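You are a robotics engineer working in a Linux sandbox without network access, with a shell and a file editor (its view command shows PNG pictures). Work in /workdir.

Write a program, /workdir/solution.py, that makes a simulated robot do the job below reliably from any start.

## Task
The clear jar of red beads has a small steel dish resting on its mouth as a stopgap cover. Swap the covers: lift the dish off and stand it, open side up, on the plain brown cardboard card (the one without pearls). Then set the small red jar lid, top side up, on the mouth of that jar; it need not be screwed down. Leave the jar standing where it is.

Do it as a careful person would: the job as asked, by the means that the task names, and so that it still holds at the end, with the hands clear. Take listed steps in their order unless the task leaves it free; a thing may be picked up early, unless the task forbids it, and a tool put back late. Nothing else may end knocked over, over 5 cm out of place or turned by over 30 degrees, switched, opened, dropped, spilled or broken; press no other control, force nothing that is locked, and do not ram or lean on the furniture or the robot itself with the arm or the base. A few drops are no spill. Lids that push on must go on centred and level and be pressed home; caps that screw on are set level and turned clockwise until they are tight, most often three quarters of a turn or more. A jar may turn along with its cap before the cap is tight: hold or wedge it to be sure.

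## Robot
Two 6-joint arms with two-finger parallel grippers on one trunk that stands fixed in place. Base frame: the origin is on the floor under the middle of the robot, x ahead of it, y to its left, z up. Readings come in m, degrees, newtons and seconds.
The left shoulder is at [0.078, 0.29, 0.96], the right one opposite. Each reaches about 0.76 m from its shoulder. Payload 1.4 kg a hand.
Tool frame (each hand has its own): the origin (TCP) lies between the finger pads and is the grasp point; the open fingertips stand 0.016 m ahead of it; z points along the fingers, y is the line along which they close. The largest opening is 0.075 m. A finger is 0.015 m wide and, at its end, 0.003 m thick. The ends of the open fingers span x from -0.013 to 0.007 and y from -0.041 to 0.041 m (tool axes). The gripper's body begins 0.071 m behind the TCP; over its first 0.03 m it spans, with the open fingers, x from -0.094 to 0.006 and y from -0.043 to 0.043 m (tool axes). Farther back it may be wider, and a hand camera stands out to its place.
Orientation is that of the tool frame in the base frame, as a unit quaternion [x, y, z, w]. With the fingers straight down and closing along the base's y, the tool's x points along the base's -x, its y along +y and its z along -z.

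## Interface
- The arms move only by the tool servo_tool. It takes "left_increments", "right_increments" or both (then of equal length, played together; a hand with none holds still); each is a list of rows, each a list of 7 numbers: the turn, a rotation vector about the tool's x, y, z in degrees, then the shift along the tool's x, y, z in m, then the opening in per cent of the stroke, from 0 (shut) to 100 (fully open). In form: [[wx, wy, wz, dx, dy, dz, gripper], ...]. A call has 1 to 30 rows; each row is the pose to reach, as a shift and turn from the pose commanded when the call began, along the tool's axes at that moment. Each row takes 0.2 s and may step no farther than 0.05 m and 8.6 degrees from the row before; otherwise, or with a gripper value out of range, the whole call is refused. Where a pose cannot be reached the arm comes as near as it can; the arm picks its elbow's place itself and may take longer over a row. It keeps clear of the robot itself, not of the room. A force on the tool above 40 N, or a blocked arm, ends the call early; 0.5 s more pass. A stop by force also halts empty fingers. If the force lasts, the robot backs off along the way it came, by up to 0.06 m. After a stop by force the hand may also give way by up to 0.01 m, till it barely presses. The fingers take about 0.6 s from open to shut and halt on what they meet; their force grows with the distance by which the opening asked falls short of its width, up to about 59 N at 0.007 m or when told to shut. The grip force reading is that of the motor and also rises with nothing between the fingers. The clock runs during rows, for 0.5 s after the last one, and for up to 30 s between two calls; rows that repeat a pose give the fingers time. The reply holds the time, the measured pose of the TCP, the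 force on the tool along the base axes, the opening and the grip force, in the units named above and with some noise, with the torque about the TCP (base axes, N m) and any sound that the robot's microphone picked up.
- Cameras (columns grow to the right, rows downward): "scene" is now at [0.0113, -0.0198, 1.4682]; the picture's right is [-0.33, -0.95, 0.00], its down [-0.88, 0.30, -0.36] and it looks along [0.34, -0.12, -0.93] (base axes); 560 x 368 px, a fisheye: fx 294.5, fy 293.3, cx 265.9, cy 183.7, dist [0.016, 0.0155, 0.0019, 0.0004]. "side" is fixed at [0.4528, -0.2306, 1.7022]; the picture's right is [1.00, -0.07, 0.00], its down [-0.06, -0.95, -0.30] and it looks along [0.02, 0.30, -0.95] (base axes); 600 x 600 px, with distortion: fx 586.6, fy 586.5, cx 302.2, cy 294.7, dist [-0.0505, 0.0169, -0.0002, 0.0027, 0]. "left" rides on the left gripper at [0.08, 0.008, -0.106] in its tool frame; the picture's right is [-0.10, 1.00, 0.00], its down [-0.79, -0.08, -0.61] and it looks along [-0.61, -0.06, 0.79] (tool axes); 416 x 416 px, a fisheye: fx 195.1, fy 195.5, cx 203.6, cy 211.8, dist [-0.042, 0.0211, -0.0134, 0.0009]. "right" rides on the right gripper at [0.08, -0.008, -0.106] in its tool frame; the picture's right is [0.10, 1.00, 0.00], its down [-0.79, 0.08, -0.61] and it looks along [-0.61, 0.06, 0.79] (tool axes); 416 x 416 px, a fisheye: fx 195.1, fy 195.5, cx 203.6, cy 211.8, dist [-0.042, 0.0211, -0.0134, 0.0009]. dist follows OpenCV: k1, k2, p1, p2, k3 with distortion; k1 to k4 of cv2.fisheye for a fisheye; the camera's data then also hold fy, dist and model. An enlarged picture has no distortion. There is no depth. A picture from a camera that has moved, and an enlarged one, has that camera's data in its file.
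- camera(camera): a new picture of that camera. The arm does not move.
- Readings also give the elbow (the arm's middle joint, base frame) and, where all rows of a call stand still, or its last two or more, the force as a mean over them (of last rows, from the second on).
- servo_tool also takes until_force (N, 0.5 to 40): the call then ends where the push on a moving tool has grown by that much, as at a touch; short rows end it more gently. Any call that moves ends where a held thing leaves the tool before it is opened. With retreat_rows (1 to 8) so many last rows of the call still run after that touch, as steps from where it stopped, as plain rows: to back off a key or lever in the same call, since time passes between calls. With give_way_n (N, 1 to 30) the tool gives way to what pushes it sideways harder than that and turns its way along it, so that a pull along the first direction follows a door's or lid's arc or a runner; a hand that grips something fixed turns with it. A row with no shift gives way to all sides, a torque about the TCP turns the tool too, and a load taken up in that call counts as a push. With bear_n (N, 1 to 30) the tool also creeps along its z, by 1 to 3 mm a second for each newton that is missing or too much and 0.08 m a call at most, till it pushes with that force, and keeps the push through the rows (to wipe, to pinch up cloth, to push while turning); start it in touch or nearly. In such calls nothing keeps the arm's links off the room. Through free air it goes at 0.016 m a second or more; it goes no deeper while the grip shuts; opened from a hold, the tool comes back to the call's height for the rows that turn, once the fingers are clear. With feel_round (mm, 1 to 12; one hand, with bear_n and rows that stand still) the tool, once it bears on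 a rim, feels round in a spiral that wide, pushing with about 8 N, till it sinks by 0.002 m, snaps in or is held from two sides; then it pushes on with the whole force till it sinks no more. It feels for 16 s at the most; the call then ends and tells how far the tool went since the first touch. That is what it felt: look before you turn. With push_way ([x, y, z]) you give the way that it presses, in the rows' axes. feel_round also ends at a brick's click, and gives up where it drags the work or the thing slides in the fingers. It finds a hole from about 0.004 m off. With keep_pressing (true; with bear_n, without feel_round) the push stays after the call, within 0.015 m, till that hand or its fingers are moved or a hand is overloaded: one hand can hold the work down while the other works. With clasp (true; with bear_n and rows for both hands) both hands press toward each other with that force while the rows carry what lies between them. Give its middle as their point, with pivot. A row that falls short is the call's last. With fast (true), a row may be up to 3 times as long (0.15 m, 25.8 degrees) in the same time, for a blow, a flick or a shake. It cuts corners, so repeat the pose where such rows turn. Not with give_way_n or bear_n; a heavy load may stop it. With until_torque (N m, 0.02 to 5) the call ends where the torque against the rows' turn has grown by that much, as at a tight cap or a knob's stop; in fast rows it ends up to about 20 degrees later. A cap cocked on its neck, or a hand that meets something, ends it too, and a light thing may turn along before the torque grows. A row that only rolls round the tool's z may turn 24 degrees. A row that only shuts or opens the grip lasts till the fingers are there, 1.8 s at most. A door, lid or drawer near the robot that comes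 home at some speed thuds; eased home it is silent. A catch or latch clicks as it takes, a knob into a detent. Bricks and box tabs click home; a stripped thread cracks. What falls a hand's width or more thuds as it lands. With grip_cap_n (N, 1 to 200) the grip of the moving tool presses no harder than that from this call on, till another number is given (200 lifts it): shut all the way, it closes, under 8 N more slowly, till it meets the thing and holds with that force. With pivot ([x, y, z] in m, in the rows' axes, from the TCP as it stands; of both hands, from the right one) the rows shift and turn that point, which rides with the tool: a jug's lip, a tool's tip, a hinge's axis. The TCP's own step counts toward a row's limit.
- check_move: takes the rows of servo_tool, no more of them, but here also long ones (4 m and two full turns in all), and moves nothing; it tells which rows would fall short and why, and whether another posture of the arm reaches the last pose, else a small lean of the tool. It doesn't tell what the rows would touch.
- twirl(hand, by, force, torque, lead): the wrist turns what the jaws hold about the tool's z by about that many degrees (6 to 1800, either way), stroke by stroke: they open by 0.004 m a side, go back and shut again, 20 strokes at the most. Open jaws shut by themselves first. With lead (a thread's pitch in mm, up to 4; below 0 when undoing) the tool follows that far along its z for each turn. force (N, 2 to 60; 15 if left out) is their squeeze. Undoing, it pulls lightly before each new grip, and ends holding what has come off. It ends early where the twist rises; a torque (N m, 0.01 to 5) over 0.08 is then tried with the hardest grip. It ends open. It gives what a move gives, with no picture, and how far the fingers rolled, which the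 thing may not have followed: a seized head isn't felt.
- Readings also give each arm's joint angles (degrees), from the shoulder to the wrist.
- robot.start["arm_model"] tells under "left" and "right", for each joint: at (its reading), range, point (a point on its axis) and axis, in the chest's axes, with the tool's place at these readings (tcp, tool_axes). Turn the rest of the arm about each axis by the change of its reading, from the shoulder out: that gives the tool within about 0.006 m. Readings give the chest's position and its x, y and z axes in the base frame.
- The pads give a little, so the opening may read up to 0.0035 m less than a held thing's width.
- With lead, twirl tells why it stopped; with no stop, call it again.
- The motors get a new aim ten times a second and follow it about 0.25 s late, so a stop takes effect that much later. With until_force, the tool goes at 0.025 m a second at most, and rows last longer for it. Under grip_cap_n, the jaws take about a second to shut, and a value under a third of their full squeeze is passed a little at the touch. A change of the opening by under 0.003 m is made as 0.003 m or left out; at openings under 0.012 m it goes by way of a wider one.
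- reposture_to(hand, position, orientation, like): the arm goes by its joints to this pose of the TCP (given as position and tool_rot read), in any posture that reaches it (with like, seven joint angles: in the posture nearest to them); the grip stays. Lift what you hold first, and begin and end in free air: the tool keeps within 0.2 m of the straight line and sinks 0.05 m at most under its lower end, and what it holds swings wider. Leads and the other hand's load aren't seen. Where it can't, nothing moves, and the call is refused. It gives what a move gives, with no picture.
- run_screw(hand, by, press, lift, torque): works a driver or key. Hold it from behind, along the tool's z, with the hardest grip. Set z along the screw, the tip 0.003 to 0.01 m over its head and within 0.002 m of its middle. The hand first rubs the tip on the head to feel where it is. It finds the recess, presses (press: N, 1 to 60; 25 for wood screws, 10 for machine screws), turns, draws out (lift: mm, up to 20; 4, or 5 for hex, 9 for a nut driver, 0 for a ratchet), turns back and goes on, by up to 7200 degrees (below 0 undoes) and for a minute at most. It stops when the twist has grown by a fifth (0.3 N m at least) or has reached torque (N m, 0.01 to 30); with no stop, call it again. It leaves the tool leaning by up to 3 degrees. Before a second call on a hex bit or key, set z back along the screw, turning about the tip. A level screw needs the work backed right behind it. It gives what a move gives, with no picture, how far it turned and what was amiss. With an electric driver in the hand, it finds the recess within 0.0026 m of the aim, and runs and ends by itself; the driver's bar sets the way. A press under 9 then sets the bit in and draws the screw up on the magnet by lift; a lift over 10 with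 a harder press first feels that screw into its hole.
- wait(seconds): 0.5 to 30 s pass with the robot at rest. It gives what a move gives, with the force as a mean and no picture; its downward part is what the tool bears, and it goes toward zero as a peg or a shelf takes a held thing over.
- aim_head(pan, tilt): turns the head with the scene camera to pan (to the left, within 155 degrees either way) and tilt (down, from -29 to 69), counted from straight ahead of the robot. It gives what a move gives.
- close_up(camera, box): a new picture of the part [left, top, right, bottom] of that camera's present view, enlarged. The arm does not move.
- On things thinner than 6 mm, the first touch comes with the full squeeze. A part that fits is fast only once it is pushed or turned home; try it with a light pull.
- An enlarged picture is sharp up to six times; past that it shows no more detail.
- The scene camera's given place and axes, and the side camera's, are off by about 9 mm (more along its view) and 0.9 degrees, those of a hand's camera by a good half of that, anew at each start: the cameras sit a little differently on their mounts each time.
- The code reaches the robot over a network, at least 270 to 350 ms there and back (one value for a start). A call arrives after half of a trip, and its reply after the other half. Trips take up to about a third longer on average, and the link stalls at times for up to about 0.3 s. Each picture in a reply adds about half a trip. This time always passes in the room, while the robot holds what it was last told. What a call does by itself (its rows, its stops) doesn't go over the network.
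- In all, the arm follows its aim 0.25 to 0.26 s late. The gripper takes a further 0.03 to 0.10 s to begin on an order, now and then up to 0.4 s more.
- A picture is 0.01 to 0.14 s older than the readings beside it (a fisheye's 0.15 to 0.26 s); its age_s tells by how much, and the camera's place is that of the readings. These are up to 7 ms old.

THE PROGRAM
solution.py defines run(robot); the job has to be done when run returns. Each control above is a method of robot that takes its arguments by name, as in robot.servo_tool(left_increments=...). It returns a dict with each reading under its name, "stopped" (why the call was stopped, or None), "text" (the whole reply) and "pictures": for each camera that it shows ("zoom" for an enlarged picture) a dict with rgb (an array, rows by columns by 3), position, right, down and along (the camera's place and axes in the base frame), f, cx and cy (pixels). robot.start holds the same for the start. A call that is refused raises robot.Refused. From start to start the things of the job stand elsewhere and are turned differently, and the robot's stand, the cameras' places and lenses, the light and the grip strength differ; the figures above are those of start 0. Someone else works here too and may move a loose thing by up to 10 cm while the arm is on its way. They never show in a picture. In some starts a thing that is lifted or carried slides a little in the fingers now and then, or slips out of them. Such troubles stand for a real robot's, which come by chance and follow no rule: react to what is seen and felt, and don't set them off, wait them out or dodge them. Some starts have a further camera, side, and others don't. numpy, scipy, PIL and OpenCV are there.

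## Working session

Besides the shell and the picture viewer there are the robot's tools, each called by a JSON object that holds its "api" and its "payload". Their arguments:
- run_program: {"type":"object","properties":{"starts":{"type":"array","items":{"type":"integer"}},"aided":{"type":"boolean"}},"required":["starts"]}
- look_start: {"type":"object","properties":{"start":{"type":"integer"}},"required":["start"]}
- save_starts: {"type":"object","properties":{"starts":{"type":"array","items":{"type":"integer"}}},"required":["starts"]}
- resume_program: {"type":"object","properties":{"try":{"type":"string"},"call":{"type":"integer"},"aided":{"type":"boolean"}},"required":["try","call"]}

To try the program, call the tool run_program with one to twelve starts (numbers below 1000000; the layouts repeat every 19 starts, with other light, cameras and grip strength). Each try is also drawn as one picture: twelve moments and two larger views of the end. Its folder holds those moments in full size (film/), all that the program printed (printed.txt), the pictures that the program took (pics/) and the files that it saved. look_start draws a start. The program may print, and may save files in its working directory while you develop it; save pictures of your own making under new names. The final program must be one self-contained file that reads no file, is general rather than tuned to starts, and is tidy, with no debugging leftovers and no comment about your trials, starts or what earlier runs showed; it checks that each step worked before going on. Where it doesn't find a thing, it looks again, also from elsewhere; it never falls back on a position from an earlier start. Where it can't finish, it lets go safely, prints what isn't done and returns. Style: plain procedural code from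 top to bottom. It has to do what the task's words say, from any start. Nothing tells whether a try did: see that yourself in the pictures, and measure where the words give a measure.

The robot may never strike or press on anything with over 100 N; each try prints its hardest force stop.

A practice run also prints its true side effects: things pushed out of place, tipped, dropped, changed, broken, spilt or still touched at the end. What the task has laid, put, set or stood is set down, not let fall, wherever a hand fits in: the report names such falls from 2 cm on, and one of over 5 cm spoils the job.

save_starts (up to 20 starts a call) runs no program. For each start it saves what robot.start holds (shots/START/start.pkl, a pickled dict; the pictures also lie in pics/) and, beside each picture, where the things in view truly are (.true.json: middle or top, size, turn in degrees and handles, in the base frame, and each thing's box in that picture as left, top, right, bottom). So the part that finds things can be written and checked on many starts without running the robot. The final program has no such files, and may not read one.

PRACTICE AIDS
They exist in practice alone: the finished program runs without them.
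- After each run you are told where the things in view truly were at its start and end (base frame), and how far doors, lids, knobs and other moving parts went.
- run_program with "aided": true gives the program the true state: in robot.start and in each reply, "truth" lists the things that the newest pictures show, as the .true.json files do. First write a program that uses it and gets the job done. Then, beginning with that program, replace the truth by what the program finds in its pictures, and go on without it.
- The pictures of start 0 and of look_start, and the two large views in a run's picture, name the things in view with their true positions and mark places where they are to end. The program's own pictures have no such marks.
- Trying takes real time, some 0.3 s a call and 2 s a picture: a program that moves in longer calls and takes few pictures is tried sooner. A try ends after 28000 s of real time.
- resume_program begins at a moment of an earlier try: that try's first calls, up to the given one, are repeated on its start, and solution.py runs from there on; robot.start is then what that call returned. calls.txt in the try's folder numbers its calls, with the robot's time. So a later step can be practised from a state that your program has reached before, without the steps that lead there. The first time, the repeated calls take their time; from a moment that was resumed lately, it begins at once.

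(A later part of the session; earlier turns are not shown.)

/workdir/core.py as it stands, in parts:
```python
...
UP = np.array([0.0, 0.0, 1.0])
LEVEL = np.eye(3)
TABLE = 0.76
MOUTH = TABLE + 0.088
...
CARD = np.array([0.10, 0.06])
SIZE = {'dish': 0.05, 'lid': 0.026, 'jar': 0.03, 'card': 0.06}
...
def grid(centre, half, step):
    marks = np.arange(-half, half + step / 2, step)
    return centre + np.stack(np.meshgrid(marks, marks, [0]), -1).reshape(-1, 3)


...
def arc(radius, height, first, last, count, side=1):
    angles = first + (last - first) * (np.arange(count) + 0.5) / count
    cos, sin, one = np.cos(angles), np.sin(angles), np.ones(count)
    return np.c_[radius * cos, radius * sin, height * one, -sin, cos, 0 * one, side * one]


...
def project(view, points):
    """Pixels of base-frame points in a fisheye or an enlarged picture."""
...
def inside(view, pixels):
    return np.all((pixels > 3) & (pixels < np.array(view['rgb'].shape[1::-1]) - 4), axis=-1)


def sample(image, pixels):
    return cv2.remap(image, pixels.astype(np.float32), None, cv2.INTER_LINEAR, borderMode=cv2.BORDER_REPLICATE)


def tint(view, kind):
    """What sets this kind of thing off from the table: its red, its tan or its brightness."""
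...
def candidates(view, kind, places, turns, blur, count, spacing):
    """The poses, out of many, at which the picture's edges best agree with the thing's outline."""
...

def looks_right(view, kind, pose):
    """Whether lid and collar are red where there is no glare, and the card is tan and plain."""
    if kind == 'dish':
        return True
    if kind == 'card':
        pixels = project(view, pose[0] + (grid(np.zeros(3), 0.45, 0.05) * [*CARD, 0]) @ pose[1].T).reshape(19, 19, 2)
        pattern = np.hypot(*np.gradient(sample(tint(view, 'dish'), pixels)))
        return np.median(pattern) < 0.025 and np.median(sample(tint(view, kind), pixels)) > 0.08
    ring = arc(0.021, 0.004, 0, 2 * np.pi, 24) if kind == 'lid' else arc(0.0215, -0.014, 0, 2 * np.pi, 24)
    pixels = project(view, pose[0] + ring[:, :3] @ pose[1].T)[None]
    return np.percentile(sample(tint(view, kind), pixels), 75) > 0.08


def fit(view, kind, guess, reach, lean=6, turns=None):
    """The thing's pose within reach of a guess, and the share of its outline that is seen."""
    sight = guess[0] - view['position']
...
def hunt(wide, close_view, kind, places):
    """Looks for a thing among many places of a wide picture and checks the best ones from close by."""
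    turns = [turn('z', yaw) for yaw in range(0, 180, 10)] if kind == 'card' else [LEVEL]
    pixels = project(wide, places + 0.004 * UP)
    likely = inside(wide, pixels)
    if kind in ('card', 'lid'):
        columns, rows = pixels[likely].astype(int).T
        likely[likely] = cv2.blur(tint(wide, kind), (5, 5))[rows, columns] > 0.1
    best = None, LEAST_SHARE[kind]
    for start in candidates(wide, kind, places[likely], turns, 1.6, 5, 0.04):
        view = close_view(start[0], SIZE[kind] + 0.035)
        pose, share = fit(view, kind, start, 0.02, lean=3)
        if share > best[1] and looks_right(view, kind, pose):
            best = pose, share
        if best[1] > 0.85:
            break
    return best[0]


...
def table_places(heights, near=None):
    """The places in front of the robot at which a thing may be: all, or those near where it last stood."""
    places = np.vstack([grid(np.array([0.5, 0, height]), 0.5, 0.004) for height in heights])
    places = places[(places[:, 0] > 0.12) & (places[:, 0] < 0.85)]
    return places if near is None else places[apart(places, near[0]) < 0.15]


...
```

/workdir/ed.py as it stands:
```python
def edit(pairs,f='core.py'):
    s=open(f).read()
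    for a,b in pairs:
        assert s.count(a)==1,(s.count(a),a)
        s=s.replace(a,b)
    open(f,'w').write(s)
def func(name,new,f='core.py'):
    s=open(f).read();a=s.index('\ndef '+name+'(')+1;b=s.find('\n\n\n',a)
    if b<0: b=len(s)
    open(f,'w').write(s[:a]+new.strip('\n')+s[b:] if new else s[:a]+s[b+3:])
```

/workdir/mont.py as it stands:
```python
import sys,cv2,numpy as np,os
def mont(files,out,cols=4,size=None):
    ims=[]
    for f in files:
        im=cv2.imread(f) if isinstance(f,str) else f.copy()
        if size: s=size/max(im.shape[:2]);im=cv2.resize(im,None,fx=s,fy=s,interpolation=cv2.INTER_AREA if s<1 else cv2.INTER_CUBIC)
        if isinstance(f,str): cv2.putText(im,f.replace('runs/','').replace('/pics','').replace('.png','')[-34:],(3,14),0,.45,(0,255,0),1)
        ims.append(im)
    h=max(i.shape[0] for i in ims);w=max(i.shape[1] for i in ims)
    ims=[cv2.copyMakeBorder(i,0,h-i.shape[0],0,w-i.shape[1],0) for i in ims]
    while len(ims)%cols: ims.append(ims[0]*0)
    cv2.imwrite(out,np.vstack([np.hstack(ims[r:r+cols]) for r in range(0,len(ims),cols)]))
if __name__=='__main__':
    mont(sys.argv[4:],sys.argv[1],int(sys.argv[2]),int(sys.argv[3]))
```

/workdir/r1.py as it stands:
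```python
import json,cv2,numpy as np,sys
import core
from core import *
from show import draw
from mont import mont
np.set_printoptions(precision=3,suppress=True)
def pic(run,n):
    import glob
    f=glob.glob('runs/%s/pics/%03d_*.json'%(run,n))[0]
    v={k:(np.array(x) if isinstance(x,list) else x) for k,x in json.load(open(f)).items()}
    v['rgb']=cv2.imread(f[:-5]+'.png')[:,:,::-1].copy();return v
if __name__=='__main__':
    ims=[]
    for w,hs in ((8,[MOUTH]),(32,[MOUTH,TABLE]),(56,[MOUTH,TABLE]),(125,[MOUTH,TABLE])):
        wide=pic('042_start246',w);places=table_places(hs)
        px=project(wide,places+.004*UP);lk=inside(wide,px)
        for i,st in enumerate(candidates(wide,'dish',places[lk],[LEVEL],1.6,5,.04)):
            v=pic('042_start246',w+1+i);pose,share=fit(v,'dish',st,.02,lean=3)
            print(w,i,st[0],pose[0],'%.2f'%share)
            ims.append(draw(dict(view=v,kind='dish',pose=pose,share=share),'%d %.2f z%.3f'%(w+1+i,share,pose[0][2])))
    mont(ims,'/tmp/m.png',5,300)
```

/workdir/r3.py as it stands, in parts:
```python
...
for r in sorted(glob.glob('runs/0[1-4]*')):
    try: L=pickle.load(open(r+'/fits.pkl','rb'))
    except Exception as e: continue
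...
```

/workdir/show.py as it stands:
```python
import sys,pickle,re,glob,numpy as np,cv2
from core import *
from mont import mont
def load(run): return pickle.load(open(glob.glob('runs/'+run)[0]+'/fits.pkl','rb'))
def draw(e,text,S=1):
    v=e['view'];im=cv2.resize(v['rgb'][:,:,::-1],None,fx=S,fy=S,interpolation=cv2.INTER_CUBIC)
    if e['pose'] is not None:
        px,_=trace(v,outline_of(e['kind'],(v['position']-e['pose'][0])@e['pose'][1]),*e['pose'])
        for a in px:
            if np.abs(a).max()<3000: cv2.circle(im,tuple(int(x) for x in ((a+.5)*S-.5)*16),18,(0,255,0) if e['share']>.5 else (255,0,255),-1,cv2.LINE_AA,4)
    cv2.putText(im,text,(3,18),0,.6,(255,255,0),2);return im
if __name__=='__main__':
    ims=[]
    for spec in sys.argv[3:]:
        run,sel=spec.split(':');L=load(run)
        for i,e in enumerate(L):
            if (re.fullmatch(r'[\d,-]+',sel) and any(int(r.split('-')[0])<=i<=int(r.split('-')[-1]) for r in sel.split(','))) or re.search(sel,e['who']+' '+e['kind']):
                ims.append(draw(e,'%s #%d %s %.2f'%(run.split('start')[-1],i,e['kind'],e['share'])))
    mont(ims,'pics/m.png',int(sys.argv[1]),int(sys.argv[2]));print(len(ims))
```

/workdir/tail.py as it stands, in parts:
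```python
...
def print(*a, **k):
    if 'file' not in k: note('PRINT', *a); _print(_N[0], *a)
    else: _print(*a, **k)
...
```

```bash
cd /workdir && cat > r4.py <<'E'
import pickle,sys,time
from r1 import *
H=[e for e in pickle.load(open('/tmp/hunts.pkl','rb')) if e['kind']=='dish']
for w,hs in ((8,[MOUTH]),(32,[MOUTH,TABLE]),(56,[MOUTH,TABLE]),(125,[MOUTH,TABLE])):
    wide=pic('042_start246',w);places=table_places(hs)
    px=project(wide,places+.004*UP);lk=inside(wide,px)
    for i,st in enumerate(candidates(wide,'dish',places[lk],[LEVEL],1.6,5,.04)):
        H.append(dict(view=pic('042_start246',w+1+i),guess=st,who='hunt<survey',run='042_start246',i=w+1+i,kind='dish',truth=None))
out=[]
t=time.time()
for e in H:
    v,g=e['view'],e['guess']
    res=[fit(v,'dish',(g[0]+d*(g[0]-v['position']),g[1]),.02,lean=3) for d in (0,.03,-.03)]
    out.append(dict(e,res=res))
print(time.time()-t,len(H))
pickle.dump(out,open('/tmp/dishes.pkl','wb'))
E
python r4.py
```

```text
96.79007053375244 355
```

```bash
cd /workdir && cat > r5.py <<'E'
import pickle,sys,time
from r1 import *
D=pickle.load(open('/tmp/dishes.pkl','rb'))
def tex(v,pose):
    g=grid(np.zeros(3),.027,.003).reshape(19,19,3)+.035*UP
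    px=project(v,pose[0]+g@pose[1].T)
    p=np.hypot(*np.gradient(sample(tint(v,'dish'),px)))
    s=sample(tint(v,'dish'),project(v,pose[0]+(grid(np.zeros(3),.027,.001).reshape(55,55,3)+.035*UP)@pose[1].T))
    lap=np.abs(s-cv2.GaussianBlur(s,(0,0),1.5))
    red=np.percentile(sample(tint(v,'lid'),px),90)
    return np.median(lap)*1000,np.percentile(lap,75)*1000,red
rows=[]
for e in D:
    pose,share=max(e['res'],key=lambda r:r[1]);e['pose']=pose;e['share']=share
    e['tex']=tex(e['view'],pose)
S=sorted([e for e in D if e['share']>.53],key=lambda e:e['share'])
print(len(S))
def crop(e):
    im=draw(e,'');c=project(e['view'],e['pose'][0]+.02*UP);r=np.linalg.norm(project(e['view'],e['pose'][0]+.02*UP+.062*e['view']['right'])-c)
    im=cv2.getRectSubPix(im,(int(2*r),int(2*r)),tuple(map(float,c)));im=cv2.resize(im,(150,150),interpolation=cv2.INTER_AREA)
    cv2.putText(im,'%.2f>%.2f z%.0f'%(e['res'][0][1],e['share'],e['pose'][0][2]*1000),(1,11),0,.42,(0,255,255),1)
    cv2.putText(im,'%s %.1f %.1f %s'%(e['run'].split('start')[1],*e['tex'][:2],e['who'][6]),(1,145),0,.42,(0,255,255),1);return im
mont([crop(e) for e in S[:80]],'/tmp/m.png',10)
print(' '.join('%.2f>%.2f/%.1f'%(e['res'][0][1],e['share'],e['tex'][0]) for e in S[80:]))
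E
python r5.py
```

```text
156
0.79>0.81/6.8 0.80>0.81/5.7 0.79>0.81/5.7 0.81>0.81/5.6 0.74>0.81/5.3 0.81>0.81/6.6 0.81>0.81/7.9 0.81>0.81/3.9 0.82>0.82/5.0 0.78>0.82/5.4 0.82>0.82/5.9 0.79>0.82/7.9 0.83>0.83/5.0 0.79>0.83/6.1 0.82>0.83/4.1 0.83>0.83/5.6 0.82>0.84/5.6 0.58>0.84/6.3 0.55>0.84/6.2 0.84>0.84/5.8 0.82>0.84/4.2 0.85>0.85/6.2 0.81>0.85/5.9 0.85>0.85/4.8 0.84>0.85/6.1 0.81>0.85/6.9 0.82>0.85/5.2 0.80>0.85/3.4 0.85>0.85/5.3 0.80>0.85/4.1 0.86>0.86/6.3 0.86>0.86/5.9 0.86>0.86/5.9 0.86>0.86/4.6 0.86>0.86/4.8 0.80>0.86/5.5 0.82>0.86/4.8 0.86>0.86/7.7 0.81>0.86/4.1 0.87>0.87/5.1 0.81>0.87/6.5 0.53>0.87/6.3 0.87>0.87/7.4 0.88>0.88/5.2 0.88>0.88/6.3 0.86>0.88/4.7 0.87>0.88/4.8 0.80>0.88/4.5 0.87>0.88/5.1 0.88>0.88/6.0 0.88>0.88/4.2 0.86>0.89/4.1 0.82>0.89/4.2 0.82>0.89/7.7 0.86>0.89/4.7 0.86>0.89/4.7 0.89>0.89/5.1 0.89>0.89/4.8 0.86>0.89/6.8 0.89>0.89/5.5 0.85>0.89/5.5 0.89>0.90/6.0 0.87>0.90/4.8 0.88>0.90/5.7 0.82>0.90/4.6 0.90>0.90/7.4 0.91>0.91/6.0 0.91>0.91/6.1 0.89>0.91/8.2 0.91>0.91/3.8 0.91>0.91/6.7 0.92>0.92/5.4 0.91>0.92/7.7 0.92>0.92/6.1 0.90>0.93/7.9 0.91>0.94/6.3
```

View /tmp/m.png

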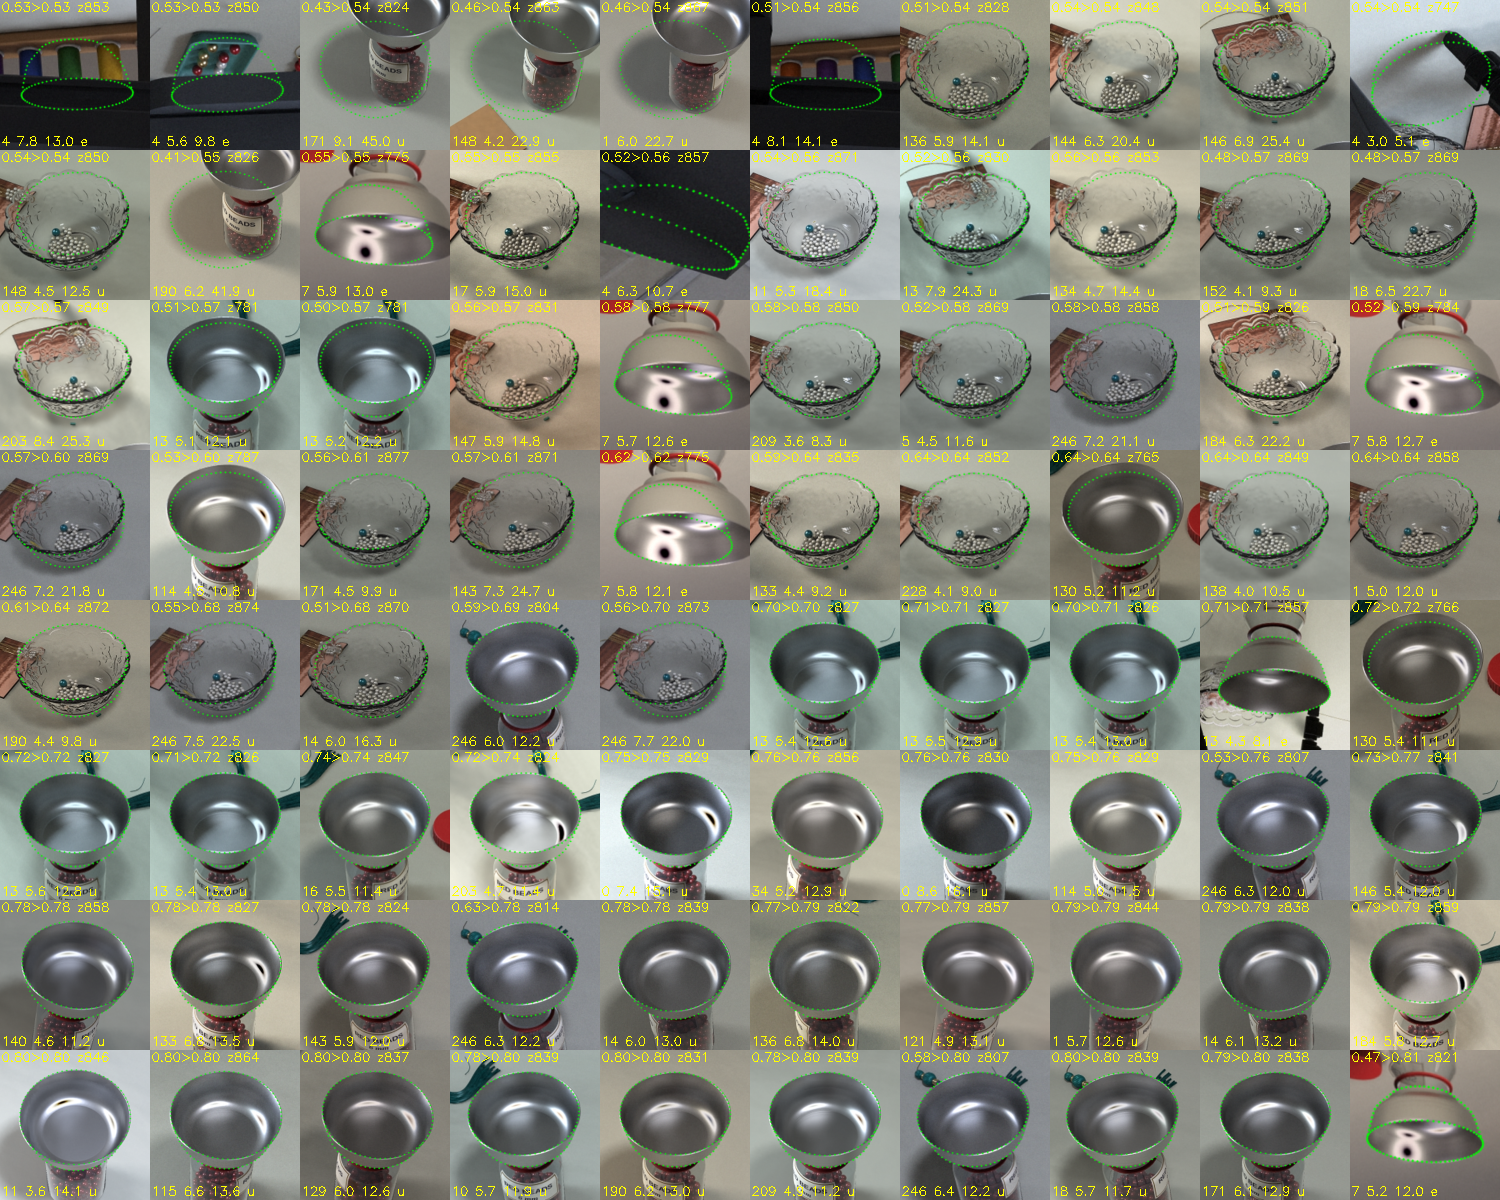

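```bash
cd /workdir && cat > r6.py <<'E'
import pickle,sys,time,glob
from r1 import *
D=pickle.load(open('/tmp/dishes.pkl','rb'))
for e in D:
    e['pose'],e['share']=max(e['res'],key=lambda r:r[1])
def red(view):
    rgb = cv2.GaussianBlur(view['rgb'].astype(np.float32), (0, 0), 0.7)
    light = rgb.reshape(-1, 3)[::7]
    light = light[light[:, 2] >= np.median(light[:, 2])]
    r,g,b = np.moveaxis(rgb / np.median((light + 1) / (light[:, 1:2] + 1), axis=0), 2, 0)
    return (r-g-np.abs(g-b))/(r+g+15)
def beads(v,pose):
    pts=np.vstack([grid(pose[0]-d*UP,.015,.003) for d in np.arange(.04,.086,.005)])
    px=project(v,pts)[None];ok=inside(v,px)
    s=sample(red(v),px)[ok]
    if not len(s): return 0,0,0
    return np.percentile(s,75),np.percentile(s,90),ok.mean()
S=[e for e in D if e['share']>.55]
# dishes on the card, from head pictures taken later in the runs
for r in sorted(glob.glob('runs/03[01]*')):
    L=pickle.load(open(r+'/fits.pkl','rb'))
    c=[e for e in L if e['who']=='hunt<survey' and e['kind']=='card' and e['share']>.7]
    w=[e for e in L if e['who']=='wide' and e['kind']=='lid']
    if c and w:
        v=w[0]['view'];pose,share=fit(v,'dish',(c[0]['pose'][0],LEVEL),.02,lean=3)
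        S.append(dict(view=v,pose=pose,share=share,kind='dish',run=r,who='oncard'))
for e in S: e['b']=beads(e['view'],e['pose'])
S.sort(key=lambda e:e['b'][1])
print(len(S))
def crop(e):
    im=draw(e,'');c=project(e['view'],e['pose'][0]-.015*UP);r=np.linalg.norm(project(e['view'],e['pose'][0]-.015*UP+.075*e['view']['right'])-c)
    im=cv2.getRectSubPix(im,(int(2*r),int(2*r)),tuple(map(float,c)));im=cv2.resize(im,(150,150),interpolation=cv2.INTER_AREA)
    cv2.putText(im,'%.2f z%.0f'%(e['share'],e['pose'][0][2]*1000),(1,11),0,.42,(0,255,255),1)
    cv2.putText(im,'%s %.2f %.2f %.1f'%(e['run'].split('start')[1],*e['b']),(1,145),0,.42,(0,255,255),1);return im
mont([crop(e) for e in S[15:85]],'/tmp/m.png',10)
print(' '.join('%.2f'%e['b'][1] for e in S))
E
python r6.py
```

```text
162
-0.04 -0.03 -0.01 -0.00 -0.00 -0.00 -0.00 -0.00 -0.00 -0.00 -0.00 -0.00 0.00 0.00 0.00 0.00 0.00 0.00 0.00 0.00 0.00 0.00 0.00 0.00 0.00 0.01 0.02 0.02 0.02 0.02 0.02 0.02 0.02 0.02 0.02 0.02 0.03 0.03 0.03 0.04 0.04 0.04 0.05 0.05 0.05 0.05 0.07 0.07 0.07 0.09 0.09 0.09 0.09 0.09 0.09 0.10 0.10 0.10 0.11 0.11 0.11 0.11 0.11 0.12 0.12 0.12 0.12 0.12 0.12 0.12 0.12 0.12 0.12 0.13 0.13 0.13 0.13 0.13 0.13 0.13 0.13 0.13 0.13 0.13 0.13 0.14 0.14 0.14 0.14 0.14 0.14 0.14 0.14 0.14 0.14 0.14 0.14 0.14 0.14 0.14 0.14 0.14 0.15 0.15 0.15 0.15 0.15 0.15 0.15 0.15 0.15 0.15 0.15 0.15 0.16 0.16 0.16 0.16 0.16 0.16 0.16 0.16 0.16 0.16 0.16 0.16 0.17 0.17 0.17 0.17 0.17 0.17 0.17 0.17 0.18 0.18 0.18 0.19 0.19 0.19 0.20 0.20 0.20 0.20 0.21 0.21 0.21 0.21 0.22 0.22 0.23 0.23 0.23 0.23 0.24 0.24 0.24 0.24 0.24 0.26 0.26 0.26
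```

View /tmp/m.png

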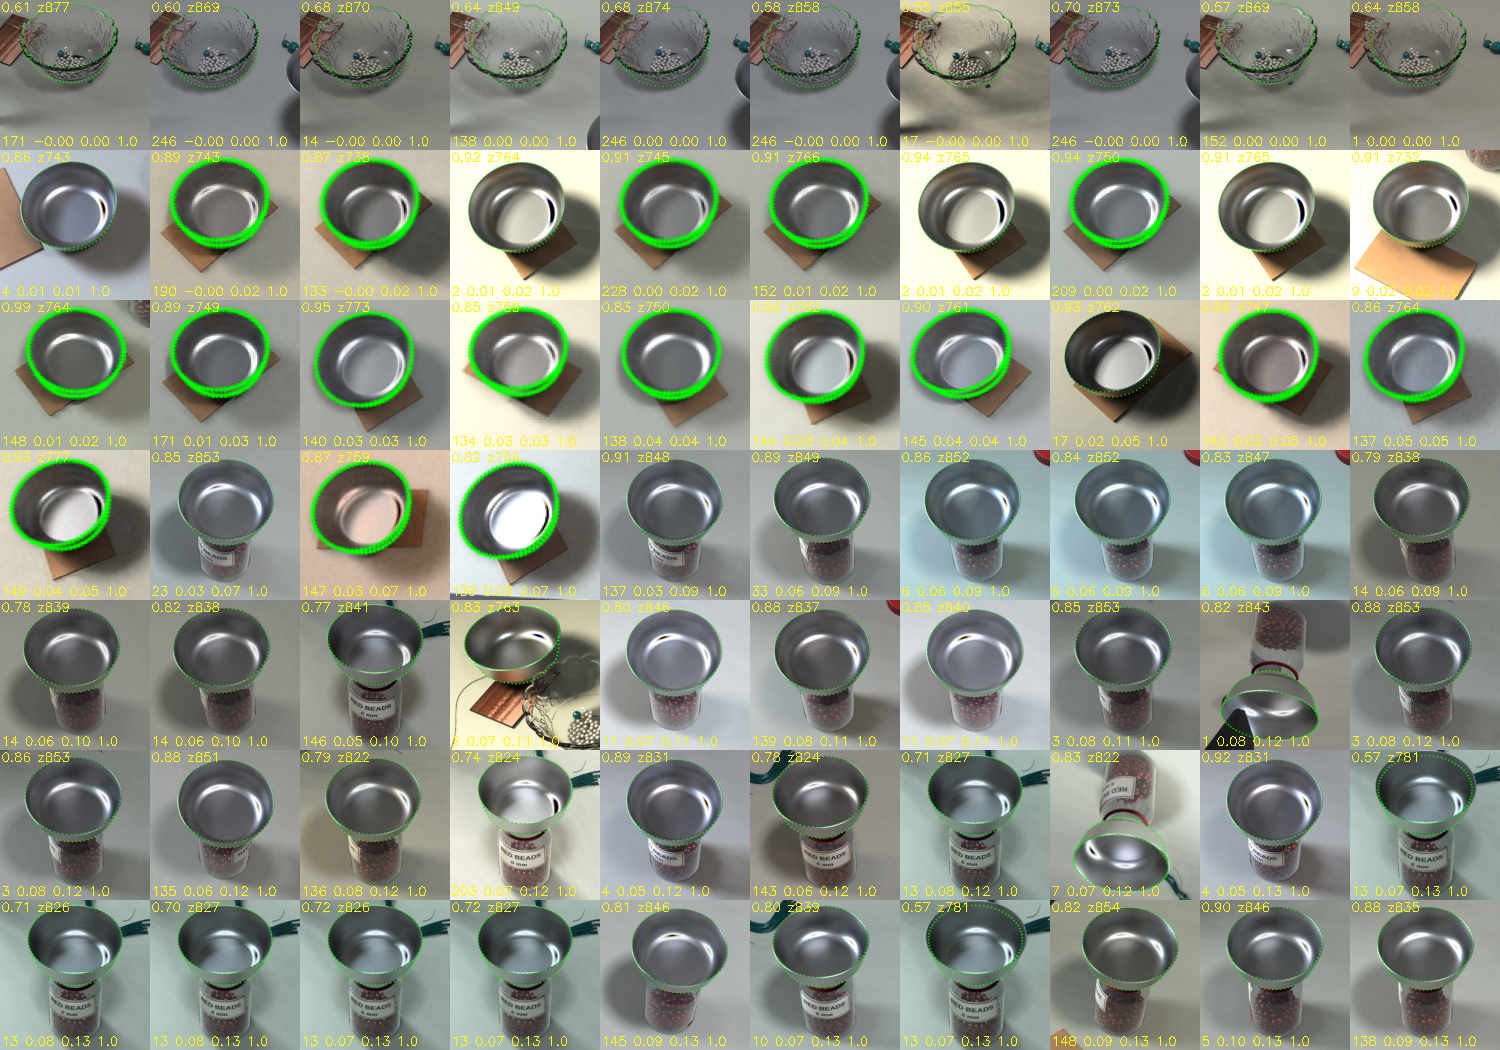

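```bash
cd /workdir && python - <<'E'
from ed import *
func('looks_right','''
def looks_right(view, kind, pose):
    """Whether the colours fit: lid and collar are red, the card is tan and plain, a raised dish has beads under it."""
    if kind == 'dish':
        beads = np.vstack([grid(pose[0] - depth * UP, 0.015, 0.003) for depth in np.linspace(0.04, 0.085, 10)])
        red = np.percentile(sample(tint(view, 'jar'), project(view, beads)[None]), 90)
        return pose[0][2] < (TABLE + MOUTH) / 2 or red > 0.04
    if kind == 'card':
        pixels = project(view, pose[0] + (grid(np.zeros(3), 0.45, 0.05) * [*CARD, 0]) @ pose[1].T).reshape(19, 19, 2)
        pattern = np.hypot(*np.gradient(sample(tint(view, 'dish'), pixels)))
        return np.median(pattern) < 0.025 and np.median(sample(tint(view, kind), pixels)) > 0.08
    ring = arc(0.021, 0.004, 0, 2 * np.pi, 24) if kind == 'lid' else arc(0.0215, -0.014, 0, 2 * np.pi, 24)
    pixels = project(view, pose[0] + ring[:, :3] @ pose[1].T)[None]
    return np.percentile(sample(tint(view, kind), pixels), 75) > 0.08
''')
edit([('''    for start in candidates(wide, kind, places[likely], turns, 1.6, 5, 0.04):
        view = close_view(start[0], SIZE[kind] + 0.035)
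        pose, share = fit(view, kind, start, 0.02, lean=3)
        if share > best[1] and looks_right(view, kind, pose):
            best = pose, share
''','''    for place, axes in candidates(wide, kind, places[likely], turns, 1.6, 5, 0.04):
        view = close_view(place, SIZE[kind] + 0.035)
        for farther in (0, 0.03, -0.03):  # a camera's place is least sure along its view
            pose, share = fit(view, kind, (place + farther * (place - view['position']), axes), 0.02, lean=3)
            if share > best[1] and looks_right(view, kind, pose):
                best = pose, share
''')])
E
cat > r7.py <<'E'
import pickle
from r1 import *
D=pickle.load(open('/tmp/dishes.pkl','rb'))
rows=[]
for e in D:
    for pose,share in e['res']:
        if share>.55:
            v=e['view']
            beads = np.vstack([grid(pose[0] - depth * UP, 0.015, 0.003) for depth in np.linspace(0.04, 0.085, 10)])
            red = np.percentile(sample(tint(v, 'jar'), project(v, beads)[None]), 90)
            if pose[0][2]>.804: rows.append((red,share,e['run'].split('start')[1]))
rows.sort();print(' '.join('%.3f/%.2f'%r[:2] for r in rows[:90]))
E
python r7.py; sed -n '$p' runs/042_start241/calls.txt; ls runs/042_start241/pics/*.png | xargs -n1 basename | sed 's/.png//' | tr '\n' ' '
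```

```text
0.000/0.56 0.000/0.56 0.000/0.56 0.000/0.56 0.000/0.57 0.000/0.57 0.000/0.57 0.000/0.61 0.000/0.61 0.000/0.64 0.001/0.59 0.001/0.57 0.002/0.56 0.002/0.61 0.002/0.60 0.002/0.56 0.002/0.59 0.003/0.56 0.003/0.68 0.003/0.58 0.003/0.55 0.003/0.58 0.003/0.57 0.003/0.70 0.003/0.64 0.003/0.57 0.003/0.68 0.003/0.58 0.003/0.56 0.003/0.63 0.003/0.59 0.003/0.64 0.004/0.55 0.004/0.64 0.004/0.58 0.004/0.55 0.005/0.58 0.005/0.57 0.008/0.64 0.013/0.56 0.014/0.57 0.066/0.85 0.070/0.79 0.070/0.80 0.086/0.89 0.086/0.89 0.086/0.91 0.091/0.82 0.091/0.89 0.091/0.86 0.091/0.84 0.091/0.81 0.091/0.83 0.092/0.79 0.092/0.86 0.092/0.82 0.092/0.82 0.092/0.79 0.092/0.83 0.093/0.79 0.093/0.79 0.097/0.76 0.097/0.78 0.097/0.78 0.097/0.82 0.097/0.82 0.098/0.78 0.101/0.77 0.106/0.73 0.108/0.86 0.108/0.72 0.110/0.80 0.110/0.80 0.111/0.88 0.111/0.88 0.113/0.79 0.114/0.85 0.114/0.85 0.116/0.82 0.116/0.78 0.116/0.63 0.117/0.78 0.117/0.88 0.117/0.86 0.118/0.65 0.118/0.88 0.119/0.88 0.119/0.82 0.119/0.77 0.120/0.81
334 400.9 s servo_tool
000_left 000_right 000_scene 000_side 001_zoom 002_zoom 007_scene 008_zoom 009_zoom 010_zoom 011_zoom 012_zoom 013_zoom 015_scene 016_zoom 017_zoom 021_zoom 024_zoom 026_zoom 028_zoom 031_zoom 033_zoom 038_zoom 039_zoom 042_zoom 043_zoom 045_zoom 046_zoom 049_zoom 050_zoom 062_zoom 068_scene 069_zoom 070_zoom 072_scene 073_zoom 074_zoom 078_zoom 081_zoom 083_zoom 086_zoom 088_zoom 091_zoom 093_zoom 095_zoom 098_zoom 100_zoom 102_zoom 109_zoom 110_zoom 111_zoom 114_zoom 116_zoom 118_zoom 120_zoom 122_zoom 125_zoom 127_zoom 129_zoom 139_zoom 142_zoom 143_zoom 144_zoom 147_zoom 149_zoom 151_zoom 153_zoom 156_zoom 158_zoom 160_zoom 162_zoom 164_zoom 174_zoom 177_zoom 178_zoom 180_zoom 182_zoom 184_zoom 186_zoom 188_zoom 190_zoom 193_zoom 201_zoom 204_zoom 206_zoom 207_zoom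 209_zoom 211_zoom 213_zoom 215_zoom 217_zoom 220_zoom 222_zoom 224_zoom 234_zoom 237_zoom 238_zoom 239_zoom 241_zoom 243_zoom 245_zoom 247_zoom 250_zoom 252_zoom 260_zoom 264_zoom 265_zoom 266_zoom 268_zoom 270_zoom 272_zoom 274_zoom 276_zoom 278_zoom 287_zoom 314_scene 315_zoom 316_zoom 318_scene 319_zoom 320_zoom 323_zoom 325_zoom 327_zoom 329_zoom 331_zoom 334_zoom 336_zoom 341_zoom 342_zoom 343_zoom 345_zoom 348_zoom 350_zoom 352_zoom 354_zoom 356_zoom 358_zoom 360_zoom 362_zoom 368_zoom 
```

View /workdir/runs/042_start241/film.png

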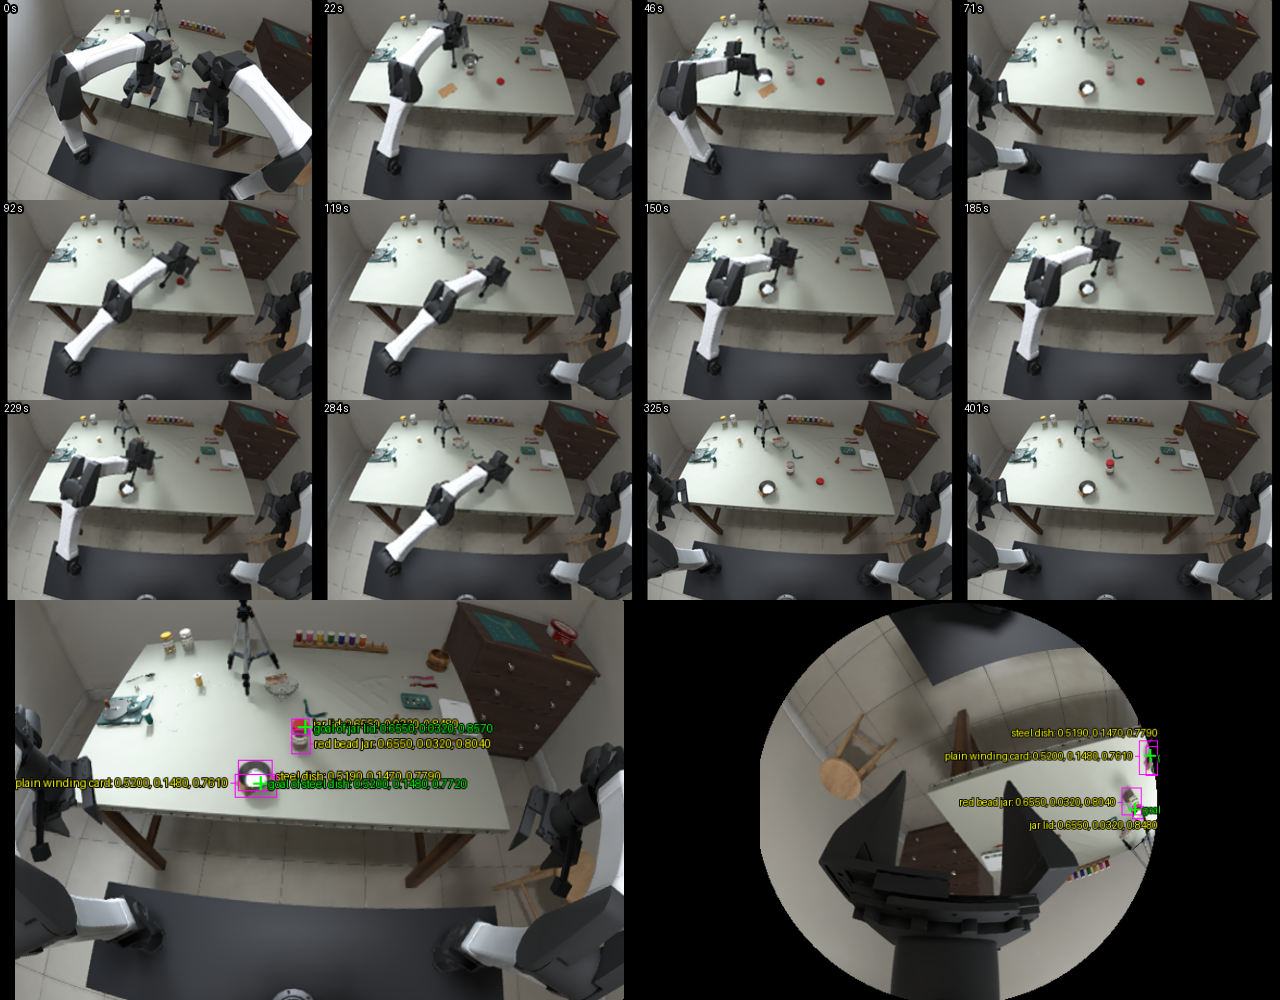

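```bash
cd /workdir && sed -i 's/or red > 0.04$/or red > 0.035/' core.py && grep -n "or red >" core.py && cat core.py tail.py > solution.py && P=runs/042_start241/pics; python mont.py /tmp/m.png 5 300 $P/{111,114,116,118,120,122,125,127,129,139,156,158,160,162,164}_zoom.png $P/{354,356,358,360,362}_zoom.png
```

```text
280:        return pose[0][2] < (TABLE + MOUTH) / 2 or red > 0.035
```

{"api": "run_program", "payload": {"starts": [246,241]}}

```text
start 246: the program ran to its end; ended at 154 s after 115 calls; force stops 0; side effects: none; picture: runs/044_start246/film.png
truly, at the start (base frame, m): steel dish middle [0.577, 0.184, 0.865], turned 16.0 degrees; plain winding card middle [0.344, 0.163, 0.761], turned 177.0 degrees; jar lid middle [0.628, 0.048, 0.766], turned -45.0 degrees; red bead jar middle [0.577, 0.184, 0.804], turned 16.0 degrees; teal floss middle [0.347, 0.517, 0.761]; teal floss reel middle [0.272, 0.562, 0.786], turned -45.0 degrees; upper front lock middle [0.608, 0.441, 0.831], turned to -0.0 degrees (shut 0.0, open 80.0); lower front lock middle [0.603, 0.435, 0.805], turned to -0.0 degrees (shut 0.0, open 80.0); front leg section middle [0.623, 0.458, 0.867], slid to -0.0 (shut 0.0, open 0.15); front leg foot section middle [0.618, 0.452, 0.846], slid to -0.0 (shut 0.0, open 0.15); front tripod leg middle [0.635, 0.471, 0.919], turned to -0.0 degrees (shut -1.0, open 16.0); front leg brace middle [0.644, 0.48, 0.846], turned to 0.0 degrees (shut -2.0, open 60.0); winder spindle middle [0.255, 0.665, 0.784], turned to 0.0 degrees (shut 0.0, open 360.0); gold thread reel middle [0.503, 0.608, 0.786], turned -45.0 degrees
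truly, at the end (base frame, m): steel dish middle [0.348, 0.162, 0.779], turned 4.0 degrees; plain winding card middle [0.344, 0.163, 0.761], turned 177.0 degrees; jar lid middle [0.579, 0.183, 0.848], turned -37.0 degrees; red bead jar middle [0.579, 0.183, 0.804], turned 16.0 degrees; teal floss reel middle [0.272, 0.562, 0.786], turned -45.0 degrees; teal floss middle [0.347, 0.517, 0.761]; winder spindle middle [0.255, 0.665, 0.784], turned to 0.0 degrees (shut 0.0, open 360.0); winder crank middle [0.196, 0.724, 0.781], turned to 0.0 degrees (shut 0.0, open 360.0); gold thread reel middle [0.503, 0.608, 0.786], turned -45.0 degrees; front tripod leg middle [0.635, 0.471, 0.919], turned to -0.0 degrees (shut -1.0, open 16.0); front leg section middle [0.623, 0.458, 0.867], slid to -0.0 (shut 0.0, open 0.15); upper front lock middle [0.608, 0.441, 0.831], turned to -0.0 degrees (shut 0.0, open 80.0); gold thread middle [0.514, 0.605, 0.76]; front leg foot section middle [0.618, 0.452, 0.846], slid to -0.0 (shut 0.0, open 0.15); lower front lock middle [0.603, 0.435, 0.805], turned to -0.0 degrees (shut 0.0, open 80.0); tilt lock knob middle [0.652, 0.513, 1.096], turned to 0.0 degrees (shut 0.0, open 120.0)
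truly, parts that move: upper front lock turns from 0 (shut) to 80 (open) degrees: -0 at the start, -0 to -0 on the way, -0 at the end; lower front lock turns from 0 (shut) to 80 (open) degrees: -0 at the start, -0 to -0 on the way, -0 at the end; front leg section slides from 0 (shut) to 150 (open) mm: -0 at the start, -0 to -0 on the way, -0 at the end; front leg foot section slides from 0 (shut) to 150 (open) mm: -0 at the start, -0 to -0 on the way, -0 at the end; front tripod leg turns from -1 (shut) to 16 (open) degrees: -0 at the start, -0 to -0 on the way, -0 at the end; front leg brace turns from -2 (shut) to 60 (open) degrees: 0 at the start, 0 to 0 on the way, 0 at the end; winder spindle turns from 0 (shut) to 360 (open) degrees: 0 at the start, 0 to 0 on the way, 0 at the end; winder crank turns from 0 (shut) to 360 (open) degrees: 0 at the start, 0 to 0 on the way, 0 at the end
115 Done: the dish stands on the card and the lid sits on the jar.

start 241: the program ran to its end; ended at 166 s after 122 calls; force stops 0; side effects: none; picture: runs/044_start241/film.png
truly, at the start (base frame, m): steel dish middle [0.654, 0.031, 0.865], turned -100.0 degrees; plain winding card middle [0.52, 0.148, 0.761], turned 132.0 degrees; jar lid middle [0.6, -0.149, 0.766], turned -90.0 degrees; red bead jar middle [0.654, 0.031, 0.804], turned -100.0 degrees
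truly, at the end (base frame, m): steel dish middle [0.523, 0.147, 0.779], turned -69.0 degrees; plain winding card middle [0.52, 0.148, 0.761], turned 132.0 degrees; jar lid middle [0.655, 0.03, 0.848], turned -73.0 degrees; red bead jar middle [0.655, 0.03, 0.804], turned -100.0 degrees
122 Done: the dish stands on the card and the lid sits on the jar.
```

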